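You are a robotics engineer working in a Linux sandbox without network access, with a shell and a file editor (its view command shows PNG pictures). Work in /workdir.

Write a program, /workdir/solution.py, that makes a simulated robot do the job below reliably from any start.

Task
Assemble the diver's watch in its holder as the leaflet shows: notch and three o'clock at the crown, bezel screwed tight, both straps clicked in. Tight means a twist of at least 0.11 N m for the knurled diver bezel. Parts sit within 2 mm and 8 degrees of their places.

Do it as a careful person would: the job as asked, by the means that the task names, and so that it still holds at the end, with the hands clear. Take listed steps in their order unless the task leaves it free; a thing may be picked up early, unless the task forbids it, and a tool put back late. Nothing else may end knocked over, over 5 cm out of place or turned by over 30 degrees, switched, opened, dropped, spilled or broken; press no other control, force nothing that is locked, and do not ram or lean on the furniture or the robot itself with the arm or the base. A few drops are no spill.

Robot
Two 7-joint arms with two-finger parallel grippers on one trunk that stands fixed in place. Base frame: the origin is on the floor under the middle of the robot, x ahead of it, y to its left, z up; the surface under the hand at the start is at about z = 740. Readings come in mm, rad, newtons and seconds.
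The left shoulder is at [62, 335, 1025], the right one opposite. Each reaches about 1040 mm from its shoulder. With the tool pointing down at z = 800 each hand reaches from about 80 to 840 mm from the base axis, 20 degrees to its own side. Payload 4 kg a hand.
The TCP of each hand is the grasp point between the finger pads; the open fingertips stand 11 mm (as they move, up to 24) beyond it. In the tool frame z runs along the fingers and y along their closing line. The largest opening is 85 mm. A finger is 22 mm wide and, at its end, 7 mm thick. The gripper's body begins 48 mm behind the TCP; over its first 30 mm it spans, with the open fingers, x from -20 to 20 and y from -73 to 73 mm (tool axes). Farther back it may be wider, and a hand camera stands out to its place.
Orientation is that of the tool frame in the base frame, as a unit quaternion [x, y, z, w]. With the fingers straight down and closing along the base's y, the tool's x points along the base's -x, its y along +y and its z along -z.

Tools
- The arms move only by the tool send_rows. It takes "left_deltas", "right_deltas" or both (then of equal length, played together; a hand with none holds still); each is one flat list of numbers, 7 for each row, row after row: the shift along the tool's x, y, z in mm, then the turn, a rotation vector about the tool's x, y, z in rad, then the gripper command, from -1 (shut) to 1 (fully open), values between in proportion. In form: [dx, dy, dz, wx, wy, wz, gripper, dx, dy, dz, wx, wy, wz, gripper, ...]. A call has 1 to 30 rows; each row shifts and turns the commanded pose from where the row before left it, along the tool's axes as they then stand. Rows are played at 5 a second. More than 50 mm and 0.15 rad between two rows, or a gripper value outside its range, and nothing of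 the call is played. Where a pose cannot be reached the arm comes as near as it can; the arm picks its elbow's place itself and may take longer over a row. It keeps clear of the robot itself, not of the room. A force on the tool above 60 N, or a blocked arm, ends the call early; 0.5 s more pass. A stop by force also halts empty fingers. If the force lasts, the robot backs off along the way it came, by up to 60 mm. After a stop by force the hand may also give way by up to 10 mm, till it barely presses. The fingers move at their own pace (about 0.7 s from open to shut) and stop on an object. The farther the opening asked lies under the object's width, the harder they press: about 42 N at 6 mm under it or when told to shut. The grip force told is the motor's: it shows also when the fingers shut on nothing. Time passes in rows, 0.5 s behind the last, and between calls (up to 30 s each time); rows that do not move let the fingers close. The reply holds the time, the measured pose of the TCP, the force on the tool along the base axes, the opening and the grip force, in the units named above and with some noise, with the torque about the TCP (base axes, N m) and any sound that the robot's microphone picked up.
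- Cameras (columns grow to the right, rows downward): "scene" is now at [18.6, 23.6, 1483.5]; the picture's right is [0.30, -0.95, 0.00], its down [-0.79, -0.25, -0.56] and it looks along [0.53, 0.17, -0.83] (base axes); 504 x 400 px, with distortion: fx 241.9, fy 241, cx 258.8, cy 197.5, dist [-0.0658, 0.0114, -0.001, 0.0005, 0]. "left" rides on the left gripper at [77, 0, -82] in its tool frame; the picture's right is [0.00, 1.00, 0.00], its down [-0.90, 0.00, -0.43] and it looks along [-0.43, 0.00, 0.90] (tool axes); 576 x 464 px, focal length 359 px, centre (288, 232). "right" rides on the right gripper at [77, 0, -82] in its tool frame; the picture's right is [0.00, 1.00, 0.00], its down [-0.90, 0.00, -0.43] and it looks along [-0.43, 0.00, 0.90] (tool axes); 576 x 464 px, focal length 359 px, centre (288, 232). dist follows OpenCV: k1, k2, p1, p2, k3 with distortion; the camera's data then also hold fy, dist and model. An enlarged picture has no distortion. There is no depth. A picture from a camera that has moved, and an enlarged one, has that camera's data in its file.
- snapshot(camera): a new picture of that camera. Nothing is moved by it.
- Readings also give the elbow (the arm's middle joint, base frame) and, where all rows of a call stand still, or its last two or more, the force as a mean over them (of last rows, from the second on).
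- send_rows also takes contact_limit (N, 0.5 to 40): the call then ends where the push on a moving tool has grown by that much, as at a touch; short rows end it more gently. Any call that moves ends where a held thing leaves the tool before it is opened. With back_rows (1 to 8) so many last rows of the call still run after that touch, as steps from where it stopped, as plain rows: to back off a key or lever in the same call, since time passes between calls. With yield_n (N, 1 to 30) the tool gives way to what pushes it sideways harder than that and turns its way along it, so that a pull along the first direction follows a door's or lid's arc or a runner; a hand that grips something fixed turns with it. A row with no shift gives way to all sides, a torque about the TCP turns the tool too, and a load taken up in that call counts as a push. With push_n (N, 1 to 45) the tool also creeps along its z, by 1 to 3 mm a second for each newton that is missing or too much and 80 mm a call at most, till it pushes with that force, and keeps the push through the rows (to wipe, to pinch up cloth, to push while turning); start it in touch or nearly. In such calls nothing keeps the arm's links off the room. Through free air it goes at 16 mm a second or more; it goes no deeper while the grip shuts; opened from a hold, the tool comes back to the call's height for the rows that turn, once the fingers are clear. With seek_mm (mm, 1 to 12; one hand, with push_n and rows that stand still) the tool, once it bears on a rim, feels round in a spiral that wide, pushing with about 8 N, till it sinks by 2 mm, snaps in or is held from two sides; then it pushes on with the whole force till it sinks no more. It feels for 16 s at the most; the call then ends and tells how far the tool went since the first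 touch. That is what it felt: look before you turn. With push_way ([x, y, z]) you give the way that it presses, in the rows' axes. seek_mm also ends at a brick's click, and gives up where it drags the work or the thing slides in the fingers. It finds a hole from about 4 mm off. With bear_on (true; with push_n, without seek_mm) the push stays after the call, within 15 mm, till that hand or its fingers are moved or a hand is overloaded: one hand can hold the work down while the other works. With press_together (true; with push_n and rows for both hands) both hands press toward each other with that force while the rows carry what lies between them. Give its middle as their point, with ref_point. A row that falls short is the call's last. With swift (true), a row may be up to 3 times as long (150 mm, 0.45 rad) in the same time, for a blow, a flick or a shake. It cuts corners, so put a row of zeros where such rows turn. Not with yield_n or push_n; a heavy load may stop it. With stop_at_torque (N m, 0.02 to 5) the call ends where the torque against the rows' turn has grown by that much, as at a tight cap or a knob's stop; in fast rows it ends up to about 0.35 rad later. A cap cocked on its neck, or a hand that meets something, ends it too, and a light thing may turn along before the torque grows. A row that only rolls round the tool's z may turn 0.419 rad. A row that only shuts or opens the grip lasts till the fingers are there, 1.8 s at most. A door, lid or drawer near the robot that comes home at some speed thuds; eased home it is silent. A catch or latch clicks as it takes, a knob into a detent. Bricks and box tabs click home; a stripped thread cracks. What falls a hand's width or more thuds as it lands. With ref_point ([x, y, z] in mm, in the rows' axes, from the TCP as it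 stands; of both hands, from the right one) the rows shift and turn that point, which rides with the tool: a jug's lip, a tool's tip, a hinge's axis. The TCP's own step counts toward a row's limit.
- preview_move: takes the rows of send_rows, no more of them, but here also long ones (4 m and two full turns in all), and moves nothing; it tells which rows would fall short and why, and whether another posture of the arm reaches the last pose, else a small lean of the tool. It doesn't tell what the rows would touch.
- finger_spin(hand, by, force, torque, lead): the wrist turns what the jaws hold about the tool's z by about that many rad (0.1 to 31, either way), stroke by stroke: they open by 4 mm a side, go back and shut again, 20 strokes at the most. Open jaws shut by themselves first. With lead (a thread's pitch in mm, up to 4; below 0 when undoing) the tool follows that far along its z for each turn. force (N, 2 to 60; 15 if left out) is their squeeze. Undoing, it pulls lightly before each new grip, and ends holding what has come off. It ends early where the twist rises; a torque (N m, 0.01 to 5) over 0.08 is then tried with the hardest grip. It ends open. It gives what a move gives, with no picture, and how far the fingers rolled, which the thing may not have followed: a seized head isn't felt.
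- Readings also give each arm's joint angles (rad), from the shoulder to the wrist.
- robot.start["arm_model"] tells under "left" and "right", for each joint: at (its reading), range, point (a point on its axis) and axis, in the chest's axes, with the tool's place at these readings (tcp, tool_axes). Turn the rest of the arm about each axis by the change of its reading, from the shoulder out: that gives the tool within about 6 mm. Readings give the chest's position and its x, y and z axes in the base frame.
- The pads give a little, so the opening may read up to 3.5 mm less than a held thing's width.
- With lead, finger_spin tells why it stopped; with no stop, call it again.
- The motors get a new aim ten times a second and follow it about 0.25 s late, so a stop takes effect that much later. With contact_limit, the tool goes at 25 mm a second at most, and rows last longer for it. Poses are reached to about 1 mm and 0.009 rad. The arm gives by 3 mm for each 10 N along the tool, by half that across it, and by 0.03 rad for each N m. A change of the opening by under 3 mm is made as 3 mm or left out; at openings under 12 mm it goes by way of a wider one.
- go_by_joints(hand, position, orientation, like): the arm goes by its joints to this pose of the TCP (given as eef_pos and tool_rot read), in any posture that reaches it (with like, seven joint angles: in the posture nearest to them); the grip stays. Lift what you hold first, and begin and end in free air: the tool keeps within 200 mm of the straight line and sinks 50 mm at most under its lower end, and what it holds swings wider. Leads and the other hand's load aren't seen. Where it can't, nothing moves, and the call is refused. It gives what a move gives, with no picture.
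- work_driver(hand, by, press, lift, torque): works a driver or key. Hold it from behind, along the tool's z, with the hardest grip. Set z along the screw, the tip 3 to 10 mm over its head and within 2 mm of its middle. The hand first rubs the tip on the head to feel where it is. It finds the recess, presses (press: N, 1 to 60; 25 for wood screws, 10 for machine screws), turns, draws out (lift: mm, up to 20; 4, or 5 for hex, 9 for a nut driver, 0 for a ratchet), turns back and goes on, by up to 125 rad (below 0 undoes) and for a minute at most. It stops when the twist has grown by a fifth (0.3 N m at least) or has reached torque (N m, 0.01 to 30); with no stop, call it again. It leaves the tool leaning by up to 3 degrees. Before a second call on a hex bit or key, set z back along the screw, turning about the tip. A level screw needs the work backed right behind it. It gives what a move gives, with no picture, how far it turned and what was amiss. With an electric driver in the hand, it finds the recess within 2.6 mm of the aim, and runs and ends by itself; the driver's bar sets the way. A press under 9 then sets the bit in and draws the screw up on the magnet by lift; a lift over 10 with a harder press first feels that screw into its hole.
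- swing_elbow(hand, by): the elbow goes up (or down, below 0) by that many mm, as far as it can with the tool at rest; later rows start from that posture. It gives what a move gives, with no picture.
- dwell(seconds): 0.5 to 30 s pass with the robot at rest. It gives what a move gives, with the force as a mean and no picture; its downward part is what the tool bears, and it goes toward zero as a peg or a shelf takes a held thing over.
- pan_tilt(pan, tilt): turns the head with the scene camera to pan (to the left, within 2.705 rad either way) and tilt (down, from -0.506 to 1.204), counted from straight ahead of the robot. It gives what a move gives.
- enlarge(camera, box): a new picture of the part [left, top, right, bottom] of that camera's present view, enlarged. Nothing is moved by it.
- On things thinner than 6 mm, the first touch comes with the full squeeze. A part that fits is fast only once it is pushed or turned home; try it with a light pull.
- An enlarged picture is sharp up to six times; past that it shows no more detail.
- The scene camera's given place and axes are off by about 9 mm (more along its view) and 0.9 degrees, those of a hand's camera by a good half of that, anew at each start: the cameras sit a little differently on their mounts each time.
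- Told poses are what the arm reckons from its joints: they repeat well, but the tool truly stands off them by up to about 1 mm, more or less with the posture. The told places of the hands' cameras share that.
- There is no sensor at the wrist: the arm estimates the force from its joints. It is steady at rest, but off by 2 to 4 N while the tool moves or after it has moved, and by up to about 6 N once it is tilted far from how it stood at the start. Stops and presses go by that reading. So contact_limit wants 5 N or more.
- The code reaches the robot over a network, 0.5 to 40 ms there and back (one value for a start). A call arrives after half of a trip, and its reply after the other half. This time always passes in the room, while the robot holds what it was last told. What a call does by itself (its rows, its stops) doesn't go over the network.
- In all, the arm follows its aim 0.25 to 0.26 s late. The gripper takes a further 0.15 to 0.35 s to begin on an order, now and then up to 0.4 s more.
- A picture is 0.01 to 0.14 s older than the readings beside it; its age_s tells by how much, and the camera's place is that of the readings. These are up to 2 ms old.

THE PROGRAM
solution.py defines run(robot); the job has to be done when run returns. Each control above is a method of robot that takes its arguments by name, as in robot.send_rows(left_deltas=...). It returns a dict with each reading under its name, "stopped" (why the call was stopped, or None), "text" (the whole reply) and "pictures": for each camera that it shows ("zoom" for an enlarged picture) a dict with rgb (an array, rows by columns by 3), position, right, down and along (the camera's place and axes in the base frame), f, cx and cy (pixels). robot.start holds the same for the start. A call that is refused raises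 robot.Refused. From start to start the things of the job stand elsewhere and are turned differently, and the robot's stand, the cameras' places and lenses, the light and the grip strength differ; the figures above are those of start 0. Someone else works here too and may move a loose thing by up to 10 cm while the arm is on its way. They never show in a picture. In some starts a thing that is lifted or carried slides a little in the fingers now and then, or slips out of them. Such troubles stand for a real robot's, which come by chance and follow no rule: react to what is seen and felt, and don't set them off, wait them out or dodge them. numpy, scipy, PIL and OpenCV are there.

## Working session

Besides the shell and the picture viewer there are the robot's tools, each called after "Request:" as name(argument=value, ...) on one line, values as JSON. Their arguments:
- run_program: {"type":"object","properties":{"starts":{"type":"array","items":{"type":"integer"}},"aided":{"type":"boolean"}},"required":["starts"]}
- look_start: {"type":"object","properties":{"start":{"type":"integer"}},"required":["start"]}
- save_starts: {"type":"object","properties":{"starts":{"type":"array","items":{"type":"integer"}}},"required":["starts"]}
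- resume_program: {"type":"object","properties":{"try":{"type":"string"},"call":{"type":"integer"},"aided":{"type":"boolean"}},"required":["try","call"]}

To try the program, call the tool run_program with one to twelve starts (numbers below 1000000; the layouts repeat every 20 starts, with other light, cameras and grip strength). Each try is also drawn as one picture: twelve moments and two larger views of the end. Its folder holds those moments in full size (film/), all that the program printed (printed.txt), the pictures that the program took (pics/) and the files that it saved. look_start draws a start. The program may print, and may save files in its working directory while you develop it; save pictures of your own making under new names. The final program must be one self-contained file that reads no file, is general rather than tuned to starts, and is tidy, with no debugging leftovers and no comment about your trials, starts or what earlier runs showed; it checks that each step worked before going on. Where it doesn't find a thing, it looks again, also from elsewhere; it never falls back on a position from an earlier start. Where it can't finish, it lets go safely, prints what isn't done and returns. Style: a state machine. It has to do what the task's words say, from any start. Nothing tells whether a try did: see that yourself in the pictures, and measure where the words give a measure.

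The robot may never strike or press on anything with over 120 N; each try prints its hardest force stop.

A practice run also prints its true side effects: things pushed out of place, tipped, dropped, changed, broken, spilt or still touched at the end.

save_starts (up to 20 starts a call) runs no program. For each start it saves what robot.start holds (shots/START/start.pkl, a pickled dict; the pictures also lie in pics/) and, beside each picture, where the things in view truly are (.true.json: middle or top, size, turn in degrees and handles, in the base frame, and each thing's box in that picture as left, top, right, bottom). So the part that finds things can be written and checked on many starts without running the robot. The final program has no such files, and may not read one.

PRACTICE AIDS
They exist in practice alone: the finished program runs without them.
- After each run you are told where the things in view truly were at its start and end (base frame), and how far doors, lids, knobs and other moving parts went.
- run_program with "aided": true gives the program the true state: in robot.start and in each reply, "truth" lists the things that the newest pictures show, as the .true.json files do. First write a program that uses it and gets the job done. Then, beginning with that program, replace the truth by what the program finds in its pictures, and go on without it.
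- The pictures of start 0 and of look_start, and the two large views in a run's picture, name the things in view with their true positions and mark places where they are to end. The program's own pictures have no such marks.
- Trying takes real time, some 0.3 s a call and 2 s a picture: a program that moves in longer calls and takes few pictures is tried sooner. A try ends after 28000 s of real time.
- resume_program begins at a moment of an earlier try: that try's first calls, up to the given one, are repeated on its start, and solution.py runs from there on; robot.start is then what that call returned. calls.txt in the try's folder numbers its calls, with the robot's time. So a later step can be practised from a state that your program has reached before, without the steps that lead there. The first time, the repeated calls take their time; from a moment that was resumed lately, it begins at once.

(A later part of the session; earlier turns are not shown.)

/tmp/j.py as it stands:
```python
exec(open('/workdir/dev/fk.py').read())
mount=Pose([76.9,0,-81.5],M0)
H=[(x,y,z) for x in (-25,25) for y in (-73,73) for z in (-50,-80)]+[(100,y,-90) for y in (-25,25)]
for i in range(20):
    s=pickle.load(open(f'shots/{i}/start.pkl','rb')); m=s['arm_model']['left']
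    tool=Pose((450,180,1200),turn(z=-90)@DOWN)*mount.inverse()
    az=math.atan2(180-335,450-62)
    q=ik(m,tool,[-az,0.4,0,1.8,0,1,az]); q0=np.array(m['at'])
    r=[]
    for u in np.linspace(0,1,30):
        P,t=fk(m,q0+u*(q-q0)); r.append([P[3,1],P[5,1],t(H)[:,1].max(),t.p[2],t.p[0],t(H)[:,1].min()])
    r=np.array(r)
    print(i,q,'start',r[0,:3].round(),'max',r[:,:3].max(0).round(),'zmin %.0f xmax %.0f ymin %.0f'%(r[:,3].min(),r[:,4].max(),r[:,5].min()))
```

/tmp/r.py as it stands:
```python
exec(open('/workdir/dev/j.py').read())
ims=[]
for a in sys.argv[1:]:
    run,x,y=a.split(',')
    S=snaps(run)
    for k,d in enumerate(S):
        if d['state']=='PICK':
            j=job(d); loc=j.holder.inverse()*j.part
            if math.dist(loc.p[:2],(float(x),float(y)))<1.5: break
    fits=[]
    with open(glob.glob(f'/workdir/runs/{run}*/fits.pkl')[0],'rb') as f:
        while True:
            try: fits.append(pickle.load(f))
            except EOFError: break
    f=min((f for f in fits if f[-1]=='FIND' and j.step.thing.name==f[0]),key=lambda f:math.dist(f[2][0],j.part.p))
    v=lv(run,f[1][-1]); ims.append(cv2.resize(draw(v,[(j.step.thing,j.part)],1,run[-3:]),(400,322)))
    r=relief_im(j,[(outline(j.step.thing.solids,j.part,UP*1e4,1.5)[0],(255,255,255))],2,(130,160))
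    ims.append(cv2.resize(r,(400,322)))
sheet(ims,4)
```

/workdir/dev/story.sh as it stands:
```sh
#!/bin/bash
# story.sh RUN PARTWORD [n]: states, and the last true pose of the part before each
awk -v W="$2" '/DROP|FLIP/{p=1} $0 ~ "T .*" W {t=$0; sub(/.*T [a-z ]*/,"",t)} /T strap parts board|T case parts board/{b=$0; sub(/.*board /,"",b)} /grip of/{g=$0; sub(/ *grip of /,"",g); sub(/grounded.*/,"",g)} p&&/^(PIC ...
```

Request:
run_program(starts=[141,148,153,146], aided=true)

```text
start 141: the program ran to its end; ended at 2185 s after 1221 calls; force stops 0; side effects: none; picture: runs/076_start141/film.png
truly, at the start (base frame, mm): steel diver case middle [662.0, 267.0, 765.0], turned -86.0 degrees; notched casing ring middle [619.0, 338.0, 761.0], turned -86.0 degrees; blue dial movement middle [569.0, 261.0, 763.0], turned -86.0 degrees; stemmed diver crown middle [619.0, 17.0, 763.0], turned -86.0 degrees; orange dial ring middle [509.0, 331.0, 760.0], turned -86.0 degrees; thick diver crystal middle [480.0, 254.0, 761.0], turned -86.0 degrees; knurled diver bezel middle [624.0, -61.0, 763.0], turned -86.0 degrees; short diver strap middle [482.0, 2.0, 762.0], turned -86.0 degrees; long diver strap middle [484.0, -70.0, 761.0], turned -86.0 degrees; strap parts board middle [527.0, -31.0, 752.0], turned -86.0 degrees; clock battery middle [457.0, -227.0, 761.0], turned -90.0 degrees; case parts board middle [572.0, 297.0, 750.0], turned -86.0 degrees; rubber shaft washer middle [457.0, -305.0, 760.0], turned -90.0 degrees; washer board middle [457.0, -315.0, 750.0], turned -90.0 degrees; brass shaft washer middle [457.0, -360.0, 760.0], turned -90.0 degrees; blue dial pan middle [620.0, -330.0, 760.0], turned -90.0 degrees
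truly, at the end (base frame, mm): steel diver case middle [570.0, 156.0, 770.0], turned -90.0 degrees; notched casing ring middle [570.0, 156.0, 768.0], turned -91.0 degrees; blue dial movement middle [570.0, 156.0, 769.0], turned -90.0 degrees; stemmed diver crown middle [570.0, 136.0, 768.0], turned -90.0 degrees; orange dial ring middle [570.0, 156.0, 773.0], turned -92.0 degrees; thick diver crystal middle [570.0, 156.0, 775.0], turned -93.0 degrees; knurled diver bezel middle [570.0, 156.0, 775.0], turned -130.0 degrees; short diver strap middle [639.0, 156.0, 769.0], turned -90.0 degrees; long diver strap middle [488.0, 157.0, 768.0], turned -91.0 degrees; case parts board middle [572.0, 297.0, 750.0], turned -86.0 degrees; knurled shaft nut middle [457.0, -415.0, 762.0], turned -90.0 degrees; brass shaft washer middle [457.0, -360.0, 760.0], turned -90.0 degrees; strap parts board middle [522.0, -52.0, 752.0], turned -92.0 degrees; rubber shaft washer middle [457.0, -305.0, 760.0], turned -90.0 degrees; washer board middle [457.0, -315.0, 750.0], turned -90.0 degrees; clock battery middle [457.0, -227.0, 761.0], turned -90.0 degrees
LAY_ON, short strap: dropped on purpose
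CHECK, short strap: it is not at its seat
LAY_ON, short strap: dropped on purpose
CHECK, short strap: it is not at its seat
LAY_ON, short strap: dropped on purpose
CHECK, short strap: it is not at its seat
PICK, short strap: the fingers did not get hold of it
PICK, short strap: the fingers did not get hold of it
LAY_ON, long strap: dropped on purpose
CHECK, long strap: it is not at its seat
LAY_ON, long strap: dropped on purpose
CHECK, long strap: it is not at its seat
LAY_ON, long strap: dropped on purpose
CHECK, long strap: it is not at its seat
CLICK, long strap: it does not click in
CLICK, long strap: it does not click in
The watch is assembled.

start 148: the program ran to its end; ended at 2953 s after 1170 calls; force stops 0; side effects: none; picture: runs/076_start148/film.png
truly, at the start (base frame, mm): steel diver case middle [664.0, 270.0, 765.0], turned -90.0 degrees; notched casing ring middle [627.0, 344.0, 761.0], turned -90.0 degrees; blue dial movement middle [571.0, 270.0, 763.0], turned -90.0 degrees; stemmed diver crown middle [694.0, -19.0, 763.0], turned -113.0 degrees; orange dial ring middle [517.0, 344.0, 760.0], turned -90.0 degrees; thick diver crystal middle [481.0, 270.0, 761.0], turned -90.0 degrees; knurled diver bezel middle [663.0, -90.0, 763.0], turned -113.0 degrees; short diver strap middle [565.0, 31.0, 762.0], turned -113.0 degrees; long diver strap middle [534.0, -34.0, 761.0], turned -113.0 degrees; case parts board middle [577.0, 306.0, 750.0], turned -90.0 degrees; clock battery middle [507.0, -227.0, 761.0], turned -90.0 degrees; strap parts board middle [590.0, -19.0, 752.0], turned -113.0 degrees; rubber shaft washer middle [507.0, -305.0, 760.0], turned -90.0 degrees; washer board middle [507.0, -315.0, 750.0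], turned -90.0 degrees; brass shaft washer middle [507.0, -360.0, 760.0], turned -90.0 degrees
truly, at the end (base frame, mm): steel diver case middle [619.0, 155.0, 770.0], turned -90.0 degrees; notched casing ring middle [619.0, 155.0, 768.0], turned -92.0 degrees; blue dial movement middle [619.0, 155.0, 769.0], turned -91.0 degrees; orange dial ring middle [619.0, 155.0, 773.0], turned -90.0 degrees; thick diver crystal middle [619.0, 155.0, 775.0], turned -91.0 degrees; knurled diver bezel middle [619.0, 155.0, 775.0], turned 156.0 degrees; short diver strap middle [661.0, 190.0, 747.0], turned 63.0 degrees; long diver strap middle [534.0, -34.0, 761.0], turned -113.0 degrees; case parts board middle [577.0, 333.0, 750.0], turned -90.0 degrees; strap parts board middle [590.0, -19.0, 752.0], turned -113.0 degrees; knurled shaft nut middle [507.0, -415.0, 762.0], turned -90.0 degrees; brass shaft washer middle [507.0, -360.0, 760.0], turned -90.0 degrees; rubber shaft washer middle [507.0, -305.0, 760.0], turned -90.0 degrees; leaflet middle [942.0, 45.0, 873.0], turned -89.0 degrees; washer board middle [507.0, -315.0, 750.0], turned -90.0 degrees; clock battery middle [507.0, -227.0, 761.0], turned -90.0 degrees
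LAY_ON, short strap: dropped on purpose
CHECK, short strap: it is not at its seat
PICK, short strap: the fingers did not get hold of it
LAY_ON, short strap: dropped on purpose
CHECK, short strap: it is not at its seat
SET_ASIDE, short strap: stopped in row 6 (left hand): the arm was blocked (upper arm on something outside); the commanded pose is now the measured one
CHECK, short strap: it is not at its seat
LAY_ON, short strap: dropped on purpose
CHECK, short strap: it is not at its seat
DRAG, short strap: there is no room for the fingers
DRAG, short strap: there is no room for the fingers
DRAG, short strap: there is no room for the fingers
DRAG, short strap: there is no room for the fingers
DRAG, short strap: there is no room for the fingers
DRAG, short strap: there is no room for the fingers
DRAG, short strap: there is no room for the fingers
DRAG, short strap: there is no room for the fingers
DRAG, short strap: there is no room for the fingers
DRAG, short strap: there is no room for the fingers
DRAG, short strap: there is no room for the fingers
Not done: short strap, long strap

start 153: the program ran to its end; ended at 3380 s after 1437 calls; force stops 0; side effects: none; picture: runs/076_start153/film.png
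truly, at the start (base frame, mm): steel diver case middle [615.0, 305.0, 765.0], turned -105.0 degrees; notched casing ring middle [598.0, 387.0, 761.0], turned -105.0 degrees; blue dial movement middle [525.0, 330.0, 763.0], turned -105.0 degrees; stemmed diver crown middle [609.0, 28.0, 763.0], turned -110.0 degrees; orange dial ring middle [492.0, 416.0, 760.0], turned -105.0 degrees; thick diver crystal middle [439.0, 354.0, 761.0], turned -105.0 degrees; knurled diver bezel middle [582.0, -45.0, 763.0], turned -110.0 degrees; short diver strap middle [477.0, 69.0, 762.0], turned -110.0 degrees; long diver strap middle [451.0, 2.0, 761.0], turned -110.0 degrees; clock battery middle [407.0, -177.0, 761.0], turned -90.0 degrees; strap parts board middle [505.0, 21.0, 752.0], turned -110.0 degrees; case parts board middle [540.0, 363.0, 750.0], turned -105.0 degrees; rubber shaft washer middle [407.0, -255.0, 760.0], turned -90.0 degrees; washer board middle [407.0, -265.0, 750.0], turned -90.0 degrees; brass shaft washer middle [407.0, -310.0, 760.0], turned -90.0 degrees
truly, at the end (base frame, mm): steel diver case middle [521.0, 205.0, 770.0], turned -90.0 degrees; notched casing ring middle [521.0, 205.0, 768.0], turned -91.0 degrees; blue dial movement middle [521.0, 205.0, 769.0], turned -91.0 degrees; stemmed diver crown middle [521.0, 184.0, 768.0], turned -93.0 degrees; orange dial ring middle [521.0, 205.0, 773.0], turned -91.0 degrees; thick diver crystal middle [521.0, 205.0, 775.0], turned -93.0 degrees; knurled diver bezel middle [521.0, 205.0, 775.0], turned -120.0 degrees; short diver strap middle [590.0, 206.0, 769.0], turned -89.0 degrees; long diver strap middle [447.0, 182.0, 754.0], turned -88.0 degrees; strap parts board middle [491.0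, 4.0, 752.0], turned -116.0 degrees; case parts board middle [540.0, 363.0, 750.0], turned -105.0 degrees; knurled shaft nut middle [407.0, -365.0, 762.0], turned -90.0 degrees; brass shaft washer middle [407.0, -310.0, 760.0], turned -90.0 degrees; rubber shaft washer middle [407.0, -255.0, 760.0], turned -90.0 degrees; washer board middle [407.0, -265.0, 750.0], turned -90.0 degrees; clock battery middle [407.0, -177.0, 761.0], turned -90.0 degrees
LAY_ON, short strap: dropped on purpose
CHECK, short strap: it is not at its seat
PICK, short strap: stopped in row 8 (left hand): the force on the tool changed by as much as was asked; the commanded pose now lies on the row's line, as far along as the tool got
PICK, short strap: something is in the way of the hand
LAY_ON, short strap: stopped in row 3 (left hand): the held thing left the tool; the commanded pose is now the measured one
CHECK, short strap: it is not at its seat
LAY_ON, short strap: dropped on purpose
CHECK, short strap: it is not at its seat
LAY_ON, short strap: dropped on purpose
CHECK, short strap: it is not at its seat
LAY_ON, short strap: stopped in row 3 (left hand): the held thing left the tool; the commanded pose is now the measured one
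CHECK, short strap: it is not at its seat
LAY_ON, long strap: dropped on purpose
CHECK, long strap: it is not at its seat
LAY_ON, long strap: dropped on purpose
CHECK, long strap: it is not at its seat
LAY_ON, long strap: dropped on purpose
CHECK, long strap: it is not at its seat
DRAG, long strap: there is no room for the fingers
DRAG, long strap: there is no room for the fingers
DRAG, long strap: there is no room for the fingers
DRAG, long strap: there is no room for the fingers
DRAG, long strap: there is no room for the fingers
DRAG, long strap: there is no room for the fingers
DRAG, long strap: there is no room for the fingers
DRAG, long strap: there is no room for the fingers
DRAG, long strap: there is no room for the fingers
DRAG, long strap: there is no room for the fingers
DRAG, long strap: there is no room for the fingers
Not done: long strap

start 146: the program ran to its end; ended at 1878 s after 970 calls; force stops 0; side effects: none; picture: runs/076_start146/film.png
truly, at the start (base frame, mm): steel diver case middle [552.0, 254.0, 765.0], turned -87.0 degrees; notched casing ring middle [510.0, 326.0, 761.0], turned -87.0 degrees; blue dial movement middle [459.0, 249.0, 763.0], turned -87.0 degrees; stemmed diver crown middle [563.0, 69.0, 763.0], turned -72.0 degrees; orange dial ring middle [400.0, 320.0, 760.0], turned -87.0 degrees; thick diver crystal middle [369.0, 244.0, 761.0], turned -87.0 degrees; knurled diver bezel middle [587.0, -4.0, 763.0], turned -72.0 degrees; short diver strap middle [434.0, 21.0, 762.0], turned -72.0 degrees; long diver strap middle [454.0, -48.0, 761.0], turned -72.0 degrees; strap parts board middle [486.0, 0.0, 752.0], turned -72.0 degrees; case parts board middle [462.0, 285.0, 750.0], turned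 -87.0 degrees; clock battery middle [407.0, -227.0, 761.0], turned -90.0 degrees; rubber shaft washer middle [407.0, -305.0, 760.0], turned -90.0 degrees; washer board middle [407.0, -315.0, 750.0], turned -90.0 degrees; brass shaft washer middle [407.0, -360.0, 760.0], turned -90.0 degrees
truly, at the end (base frame, mm): steel diver case middle [519.0, 155.0, 770.0], turned -90.0 degrees; notched casing ring middle [519.0, 155.0, 768.0], turned -91.0 degrees; blue dial movement middle [519.0, 156.0, 769.0], turned -90.0 degrees; orange dial ring middle [519.0, 155.0, 773.0], turned -91.0 degrees; knurled diver bezel middle [519.0, 155.0, 775.0], turned -123.0 degrees; short diver strap middle [539.0, 17.0, 758.0], turned 123.0 degrees; long diver strap middle [463.0, -74.0, 761.0], turned -74.0 degrees; strap parts board middle [496.0, -28.0, 752.0], turned -73.0 degrees; knurled shaft nut middle [407.0, -415.0, 762.0], turned -90.0 degrees; brass shaft washer middle [407.0, -360.0, 760.0], turned -90.0 degrees; rubber shaft washer middle [407.0, -305.0, 760.0], turned -90.0 degrees; washer board middle [407.0, -315.0, 750.0], turned -90.0 degrees; clock battery middle [407.0, -227.0, 761.0], turned -90.0 degrees; leaflet middle [831.0, 52.0, 873.0], turned -80.0 degrees; blue dial pan middle [570.0, -330.0, 760.0], turned -90.0 degrees; case parts board middle [462.0, 285.0, 750.0], turned -87.0 degrees
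LAY_ON, short strap: dropped on purpose
CHECK, short strap: it is not at its seat
LAY_ON, short strap: dropped on purpose
CHECK, short strap: it is not at its seat
DRAG, short strap: the fingers do not get down beside it
SET_ASIDE, short strap: it does not come to lie flat
SET_ASIDE, short strap: it does not come to lie flat
PICK, short strap: the fingers did not get hold of it
SET_ASIDE, short strap: it does not come to lie flat
SET_ASIDE, short strap: it does not come to lie flat
SET_ASIDE, short strap: it does not come to lie flat
SET_ASIDE, short strap: it does not come to lie flat
SET_ASIDE, short strap: it does not come to lie flat
SET_ASIDE, short strap: it does not come to lie flat
SET_ASIDE, short strap: it does not come to lie flat
Not done: short strap, long strap
```

```bash
cd /workdir; ls runs | tail -4; for a in "148 short" "153 long" "146 short"; do set -- $a; echo == $1; dev/story.sh 076_start$1 "$2 diver" 300 | cut -c1-120 | awk '/^(PICK|SHOVE|DRAG|SET_ASIDE|TURN_OVER)/{k=$1 $4 $5 $6 $7; if(s[k]++) next} /no room/{next} {print}' | awk '!t[$0]++' | tail -22; done
```

```text
076_start141
076_start146
076_start148
076_start153
== 148
PICK c670 true [634.0, 217.0, 743.0] -91.0 0 [740.0, 745.0]
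       none, part [633.99 217.23 740.11] yaw -90.8 tilt 0.0
SHOVE c670 true [634.0, 217.0, 743.0] -91.0 0 [740.0, 745.0]
       part [633.7  217.44 740.11] yaw -90.8 tilt 0.0 side -1 tips [40.   -0.58  0.  ] w 22.0 pitch 0 aside 
SET_ASIDE c686 true [634.0, 218.0, 743.0] -91.0 1 [740.0, 746.0]
PICK c702 true [557.0, 327.0, 752.0] -90.0 0 [749.0, 754.0]
       part [557.41 327.34 749.11] yaw -90.6 tilt 0.0 side -1 tips [-14.     0.15   0.  ] w 22.9 pitch 0  
  DROP at row 7 of 9
PICK c748 true [661.0, 190.0, 747.0] 63.0 153 [738.0, 756.0]
       none, part [647.51 197.27 747.7 ] yaw 66.0 tilt 22.3
SHOVE c748 true [661.0, 190.0, 747.0] 63.0 153 [738.0, 756.0]
DRAG c748 true [661.0, 190.0, 747.0] 63.0 153 [738.0, 756.0]
       none, part [647.48 197.19 748.07] yaw 65.9 tilt 22.9
       none, part [647.48 197.14 747.84] yaw 66.0 tilt 22.8
       none, part [647.37 197.29 747.91] yaw 66.0 tilt 22.1
       none, part [647.51 197.29 747.87] yaw 65.9 tilt 22.3
       none, part [647.59 197.12 747.8 ] yaw 65.9 tilt 22.6
       none, part [647.44 197.   747.45] yaw 65.9 tilt 21.9
       none, part [647.6  197.18 747.44] yaw 66.0 tilt 21.8
       none, part [647.64 196.95 747.23] yaw 65.9 tilt 22.4
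       none, part [647.55 197.07 748.03] yaw 66.0 tilt 22.7
       none, part [647.66 197.05 747.8 ] yaw 65.9 tilt 23.0
== 153
       part [434.43  50.95 753.44] yaw -112.0 tilt 26.1 side -22 tips [-17.25   5.42  -4.62] w 19.2 pitch 0 aside 
SET_ASIDE c954 true [434.0, 49.0, 756.0] -112.0 24 [748.0, 763.0]
PICK c971 true [457.0, 21.0, 751.0] -112.0 0 [749.0, 753.0]
       part [457.09  22.01 748.81] yaw -111.7 tilt 0.0 side -22 tips [-16.72   6.66   0.  ] w 21.4 pitch 0  
  DROP at row 5 of 8
PICK c1020 true [444.0, 154.0, 742.0] -88.0 0 [740.0, 744.0]
       part [443.55 154.54 739.81] yaw -88.2 tilt 0.0 side 2 tips [23.99  0.75  0.  ] w 22.9 pitch 0  
  DROP at row 1 of 3
PICK c1057 true [447.0, 182.0, 754.0] -88.0 59 [737.0, 771.0]
       none, part [447.92 184.94 751.54] yaw -92.2 tilt 49.2
SHOVE c1057 true [447.0, 182.0, 754.0] -88.0 59 [737.0, 771.0]
DRAG c1057 true [447.0, 182.0, 754.0] -88.0 59 [737.0, 771.0]
       none, part [448.01 185.79 752.4 ] yaw -91.5 tilt 49.4
       none, part [446.14 185.54 751.68] yaw -91.8 tilt 49.1
       none, part [446.41 185.77 752.11] yaw -91.5 tilt 49.2
       none, part [446.25 185.6  752.21] yaw -91.5 tilt 49.2
       none, part [447.59 185.41 752.94] yaw -91.7 tilt 49.4
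       none, part [446.19 185.78 752.41] yaw -91.4 tilt 49.4
       none, part [447.43 185.41 751.43] yaw -91.5 tilt 48.9
       none, part [448.36 183.96 752.65] yaw -89.6 tilt 58.4
       none, part [447.33 185.34 751.21] yaw -91.3 tilt 48.9
       none, part [447.23 185.35 751.11] yaw -91.4 tilt 49.0
== 146
  TROUBLE Trouble('the fingers did not get hold of it')
PICK c733 true [533.0, 39.0, 758.0] 106.0 170 [747.0, 768.0]
       part [519.52  33.57 753.54] yaw 105.9 tilt 23.2 side -164 tips [12.16  5.61 -4.24] w 21.4 pitch 0 aside 
SET_ASIDE c745 true [533.0, 40.0, 758.0] 106.0 170 [747.0, 768.0]
PICK c773 true [532.0, 39.0, 758.0] 106.0 170 [747.0, 768.0]
       part [518.42  33.41 753.72] yaw 105.5 tilt 22.9 side -165 tips [22.96  9.18 -2.46] w 21.9 pitch 0 aside 
SET_ASIDE c782 true [531.0, 41.0, 758.0] 106.0 170 [747.0, 768.0]
PICK c810 true [532.0, 40.0, 758.0] 106.0 170 [747.0, 768.0]
       part [517.44  35.26 758.1 ] yaw 105.2 tilt 20.6 side -165 tips [24.53  7.47 -7.44] w 21.9 pitch 0 aside 
SET_ASIDE c816 true [532.0, 40.0, 758.0] 106.0 170 [747.0, 768.0]
PICK c842 true [532.0, 42.0, 758.0] 107.0 170 [747.0, 768.0]
       part [517.32  36.62 756.45] yaw 101.3 tilt 15.1 side -169 tips [23.72  6.29  0.06] w 23.0 pitch 0 aside 
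SET_ASIDE c849 true [532.0, 42.0, 758.0] 102.0 170 [747.0, 768.0]
PICK c875 true [539.0, 18.0, 756.0] 123.0 172 [747.0, 765.0]
       part [526.36   9.97 753.4 ] yaw 120.9 tilt 10.4 side -149 tips [21.01 12.54  2.48] w 23.4 pitch 0 aside 
SET_ASIDE c884 true [539.0, 18.0, 757.0] 121.0 171 [748.0, 767.0]
PICK c909 true [541.0, 16.0, 758.0] 121.0 170 [747.0, 768.0]
       part [529.36   7.5  753.37] yaw 123.2 tilt 12.1 side -147 tips [20.02 14.15  1.07] w 23.2 pitch 0 aside 
SET_ASIDE c919 true [541.0, 17.0, 758.0] 124.0 170 [747.0, 768.0]
PICK c945 true [540.0, 16.0, 758.0] 123.0 170 [747.0, 768.0]
       part [528.6    7.17 754.15] yaw 122.6 tilt 24.0 side -147 tips [19.15 15.64 -2.69] w 21.7 pitch 0 aside 
SET_ASIDE c955 true [539.0, 17.0, 758.0] 123.0 170 [747.0, 768.0]
```

```bash
cd /workdir; grep -n "upper arm" -B8 -A3 runs/076_start148/log.txt | cut -c1-200 | head -24; grep -c elbow runs/076_start148/log.txt; grep elbow runs/076_start148/log.txt | tail -3; python3 /tmp/r.py 076_start148,-41,27 076_start153,21,-72 076_start146,123,-1 073_start153,45,79 2>&1 | tail -3
```

```text
1149-    fit short strap [92, 93] [-67.1   13.37 -18.52] yaw -1.4 tilt 25.2 met 0.57 moved [-0.02  0.17 -0.69] [7.2  5.14 2.21]
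1150-    fit short strap [92, 93] [-67.11  13.4  -18.48] yaw -1.4 tilt 25.2 met 0.56 moved [-0.45 -0.4  -0.33] [-8.3   5.2  -1.25]
1151-    fit short strap [92, 93] [-67.09  13.44 -18.4 ] yaw -1.4 tilt 25.2 met 0.56 moved [ 0.79 -0.88 -1.39] [-0.55 -2.75  0.46]
1152-PICK short strap  call 625 t 1107 cpu 504 w 84.8/0.0 
1153-    grip of part [633.59 222.14 745.57] yaw -91.5 tilt 25.3 side -1 tips [-48.14  -5.61   6.2 ] w 40.3 FACE aside grounded False
1154-    land 5 [0.03 0.33 0.3 ] yaw 0.09 F [-0.2 -0.2 -1.4]
1155-      T short diver strap [634.0, 217.0, 743.0] -91.0 0 [740.0, 745.0]
1156-SET_ASIDE short strap  call 634 t 1149 cpu 504 w 0.0/21.4 
1157:      ! 636 send_rows ['the left upper arm leant on something, up to 38 N', 'stopped in row 6 (left hand): the arm was blocked (upper arm on something outside); the commanded pose is now the meas
1158-      elbow [339.0, 424.0, 1325.1] [570.3 305.1 826.2] [-0.307, 0.778, -0.213, 1.56, -0.297, 0.897, 0.37]
1159:  TROUBLE Trouble('stopped in row 6 (left hand): the arm was blocked (upper arm on something outside); the commanded pose is now the measured one')
1160-RECOVER short strap  call 636 t 1154 cpu 504 w 0.0/22.2 
1161-CHECK short strap  call 642 t 1165 cpu 504 w 85.2/0.1 
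1162-    fit case [94, 95] [ 0.01 -1.28  0.  ] yaw 0.8 tilt 0.0 met 0.40 moved [-0.14  0.02 -0.  ] [-0.    0.    0.02]
3
      elbow [27.8, 350.0, 1443.9] [ 414.7  179.8 1092.7] [0.417, -0.086, -0.157, 1.885, 0.269, 0.983, -0.686]
      elbow [350.9, 366.0, 1326.9] [586.9 388.4 809.5] [-0.105, 0.77, 0.01, 1.524, -0.005, 0.841, 1.695]
      elbow [339.0, 424.0, 1325.1] [570.3 305.1 826.2] [-0.307, 0.778, -0.213, 1.56, -0.297, 0.897, 0.37]
```

View /tmp/m.png

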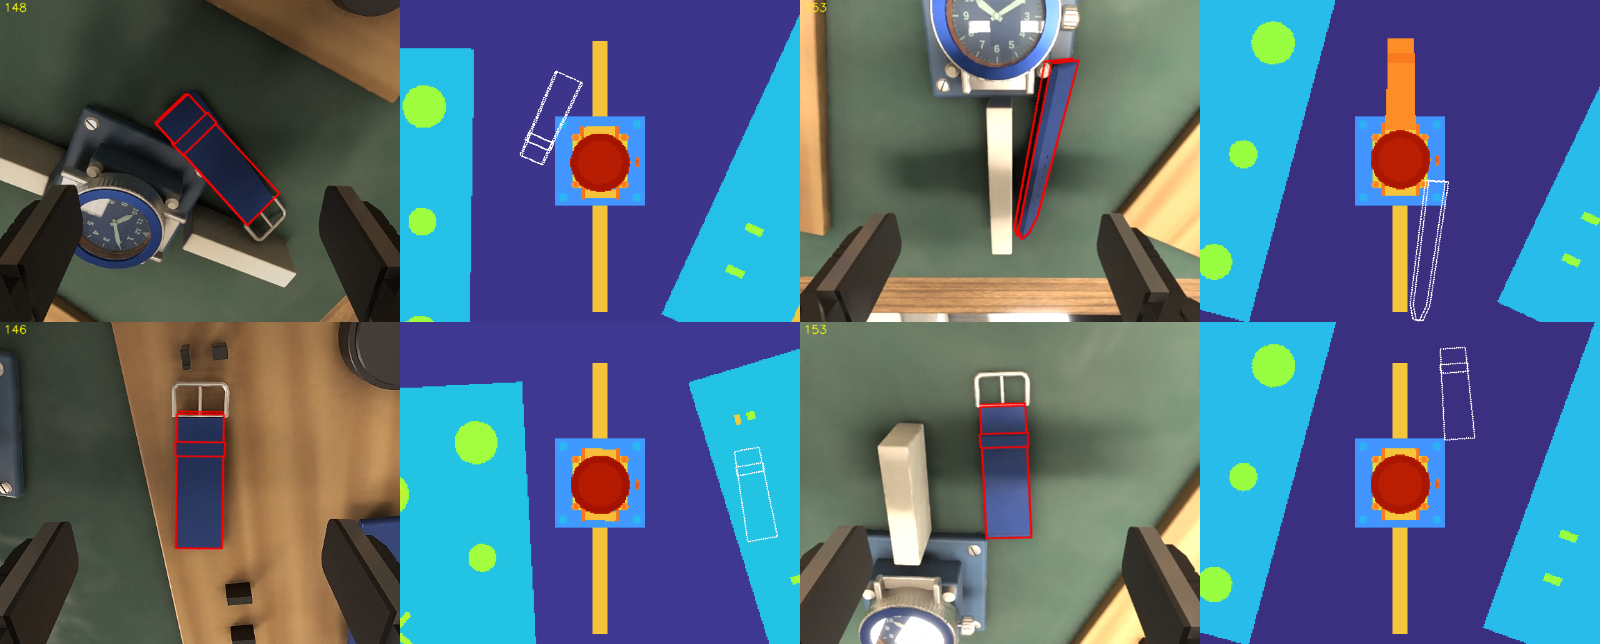

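```bash
cd /workdir; ls; ls runs | tail -5; wc -l src/*.py; cat dev/build.sh
```

```text
__pycache__
dev
pics
runs
shots
solution.py
src
start0
075_start141
076_start141
076_start146
076_start148
076_start153
   218 src/a_geometry.py
   174 src/b_things.py
   415 src/c_vision.py
   244 src/d_arm.py
   940 src/e_job.py
   158 src/z_debug.py
  2149 total
#!/bin/bash
cd /workdir
if [ "$1" = final ]; then cat src/[a-e]_*.py > solution.py; else cat src/[a-e]_*.py src/z_debug.py > solution.py; [ -n "$1" ] && echo "$1" >> solution.py; fi
python3 -m py_compile solution.py && wc -l solution.py
```

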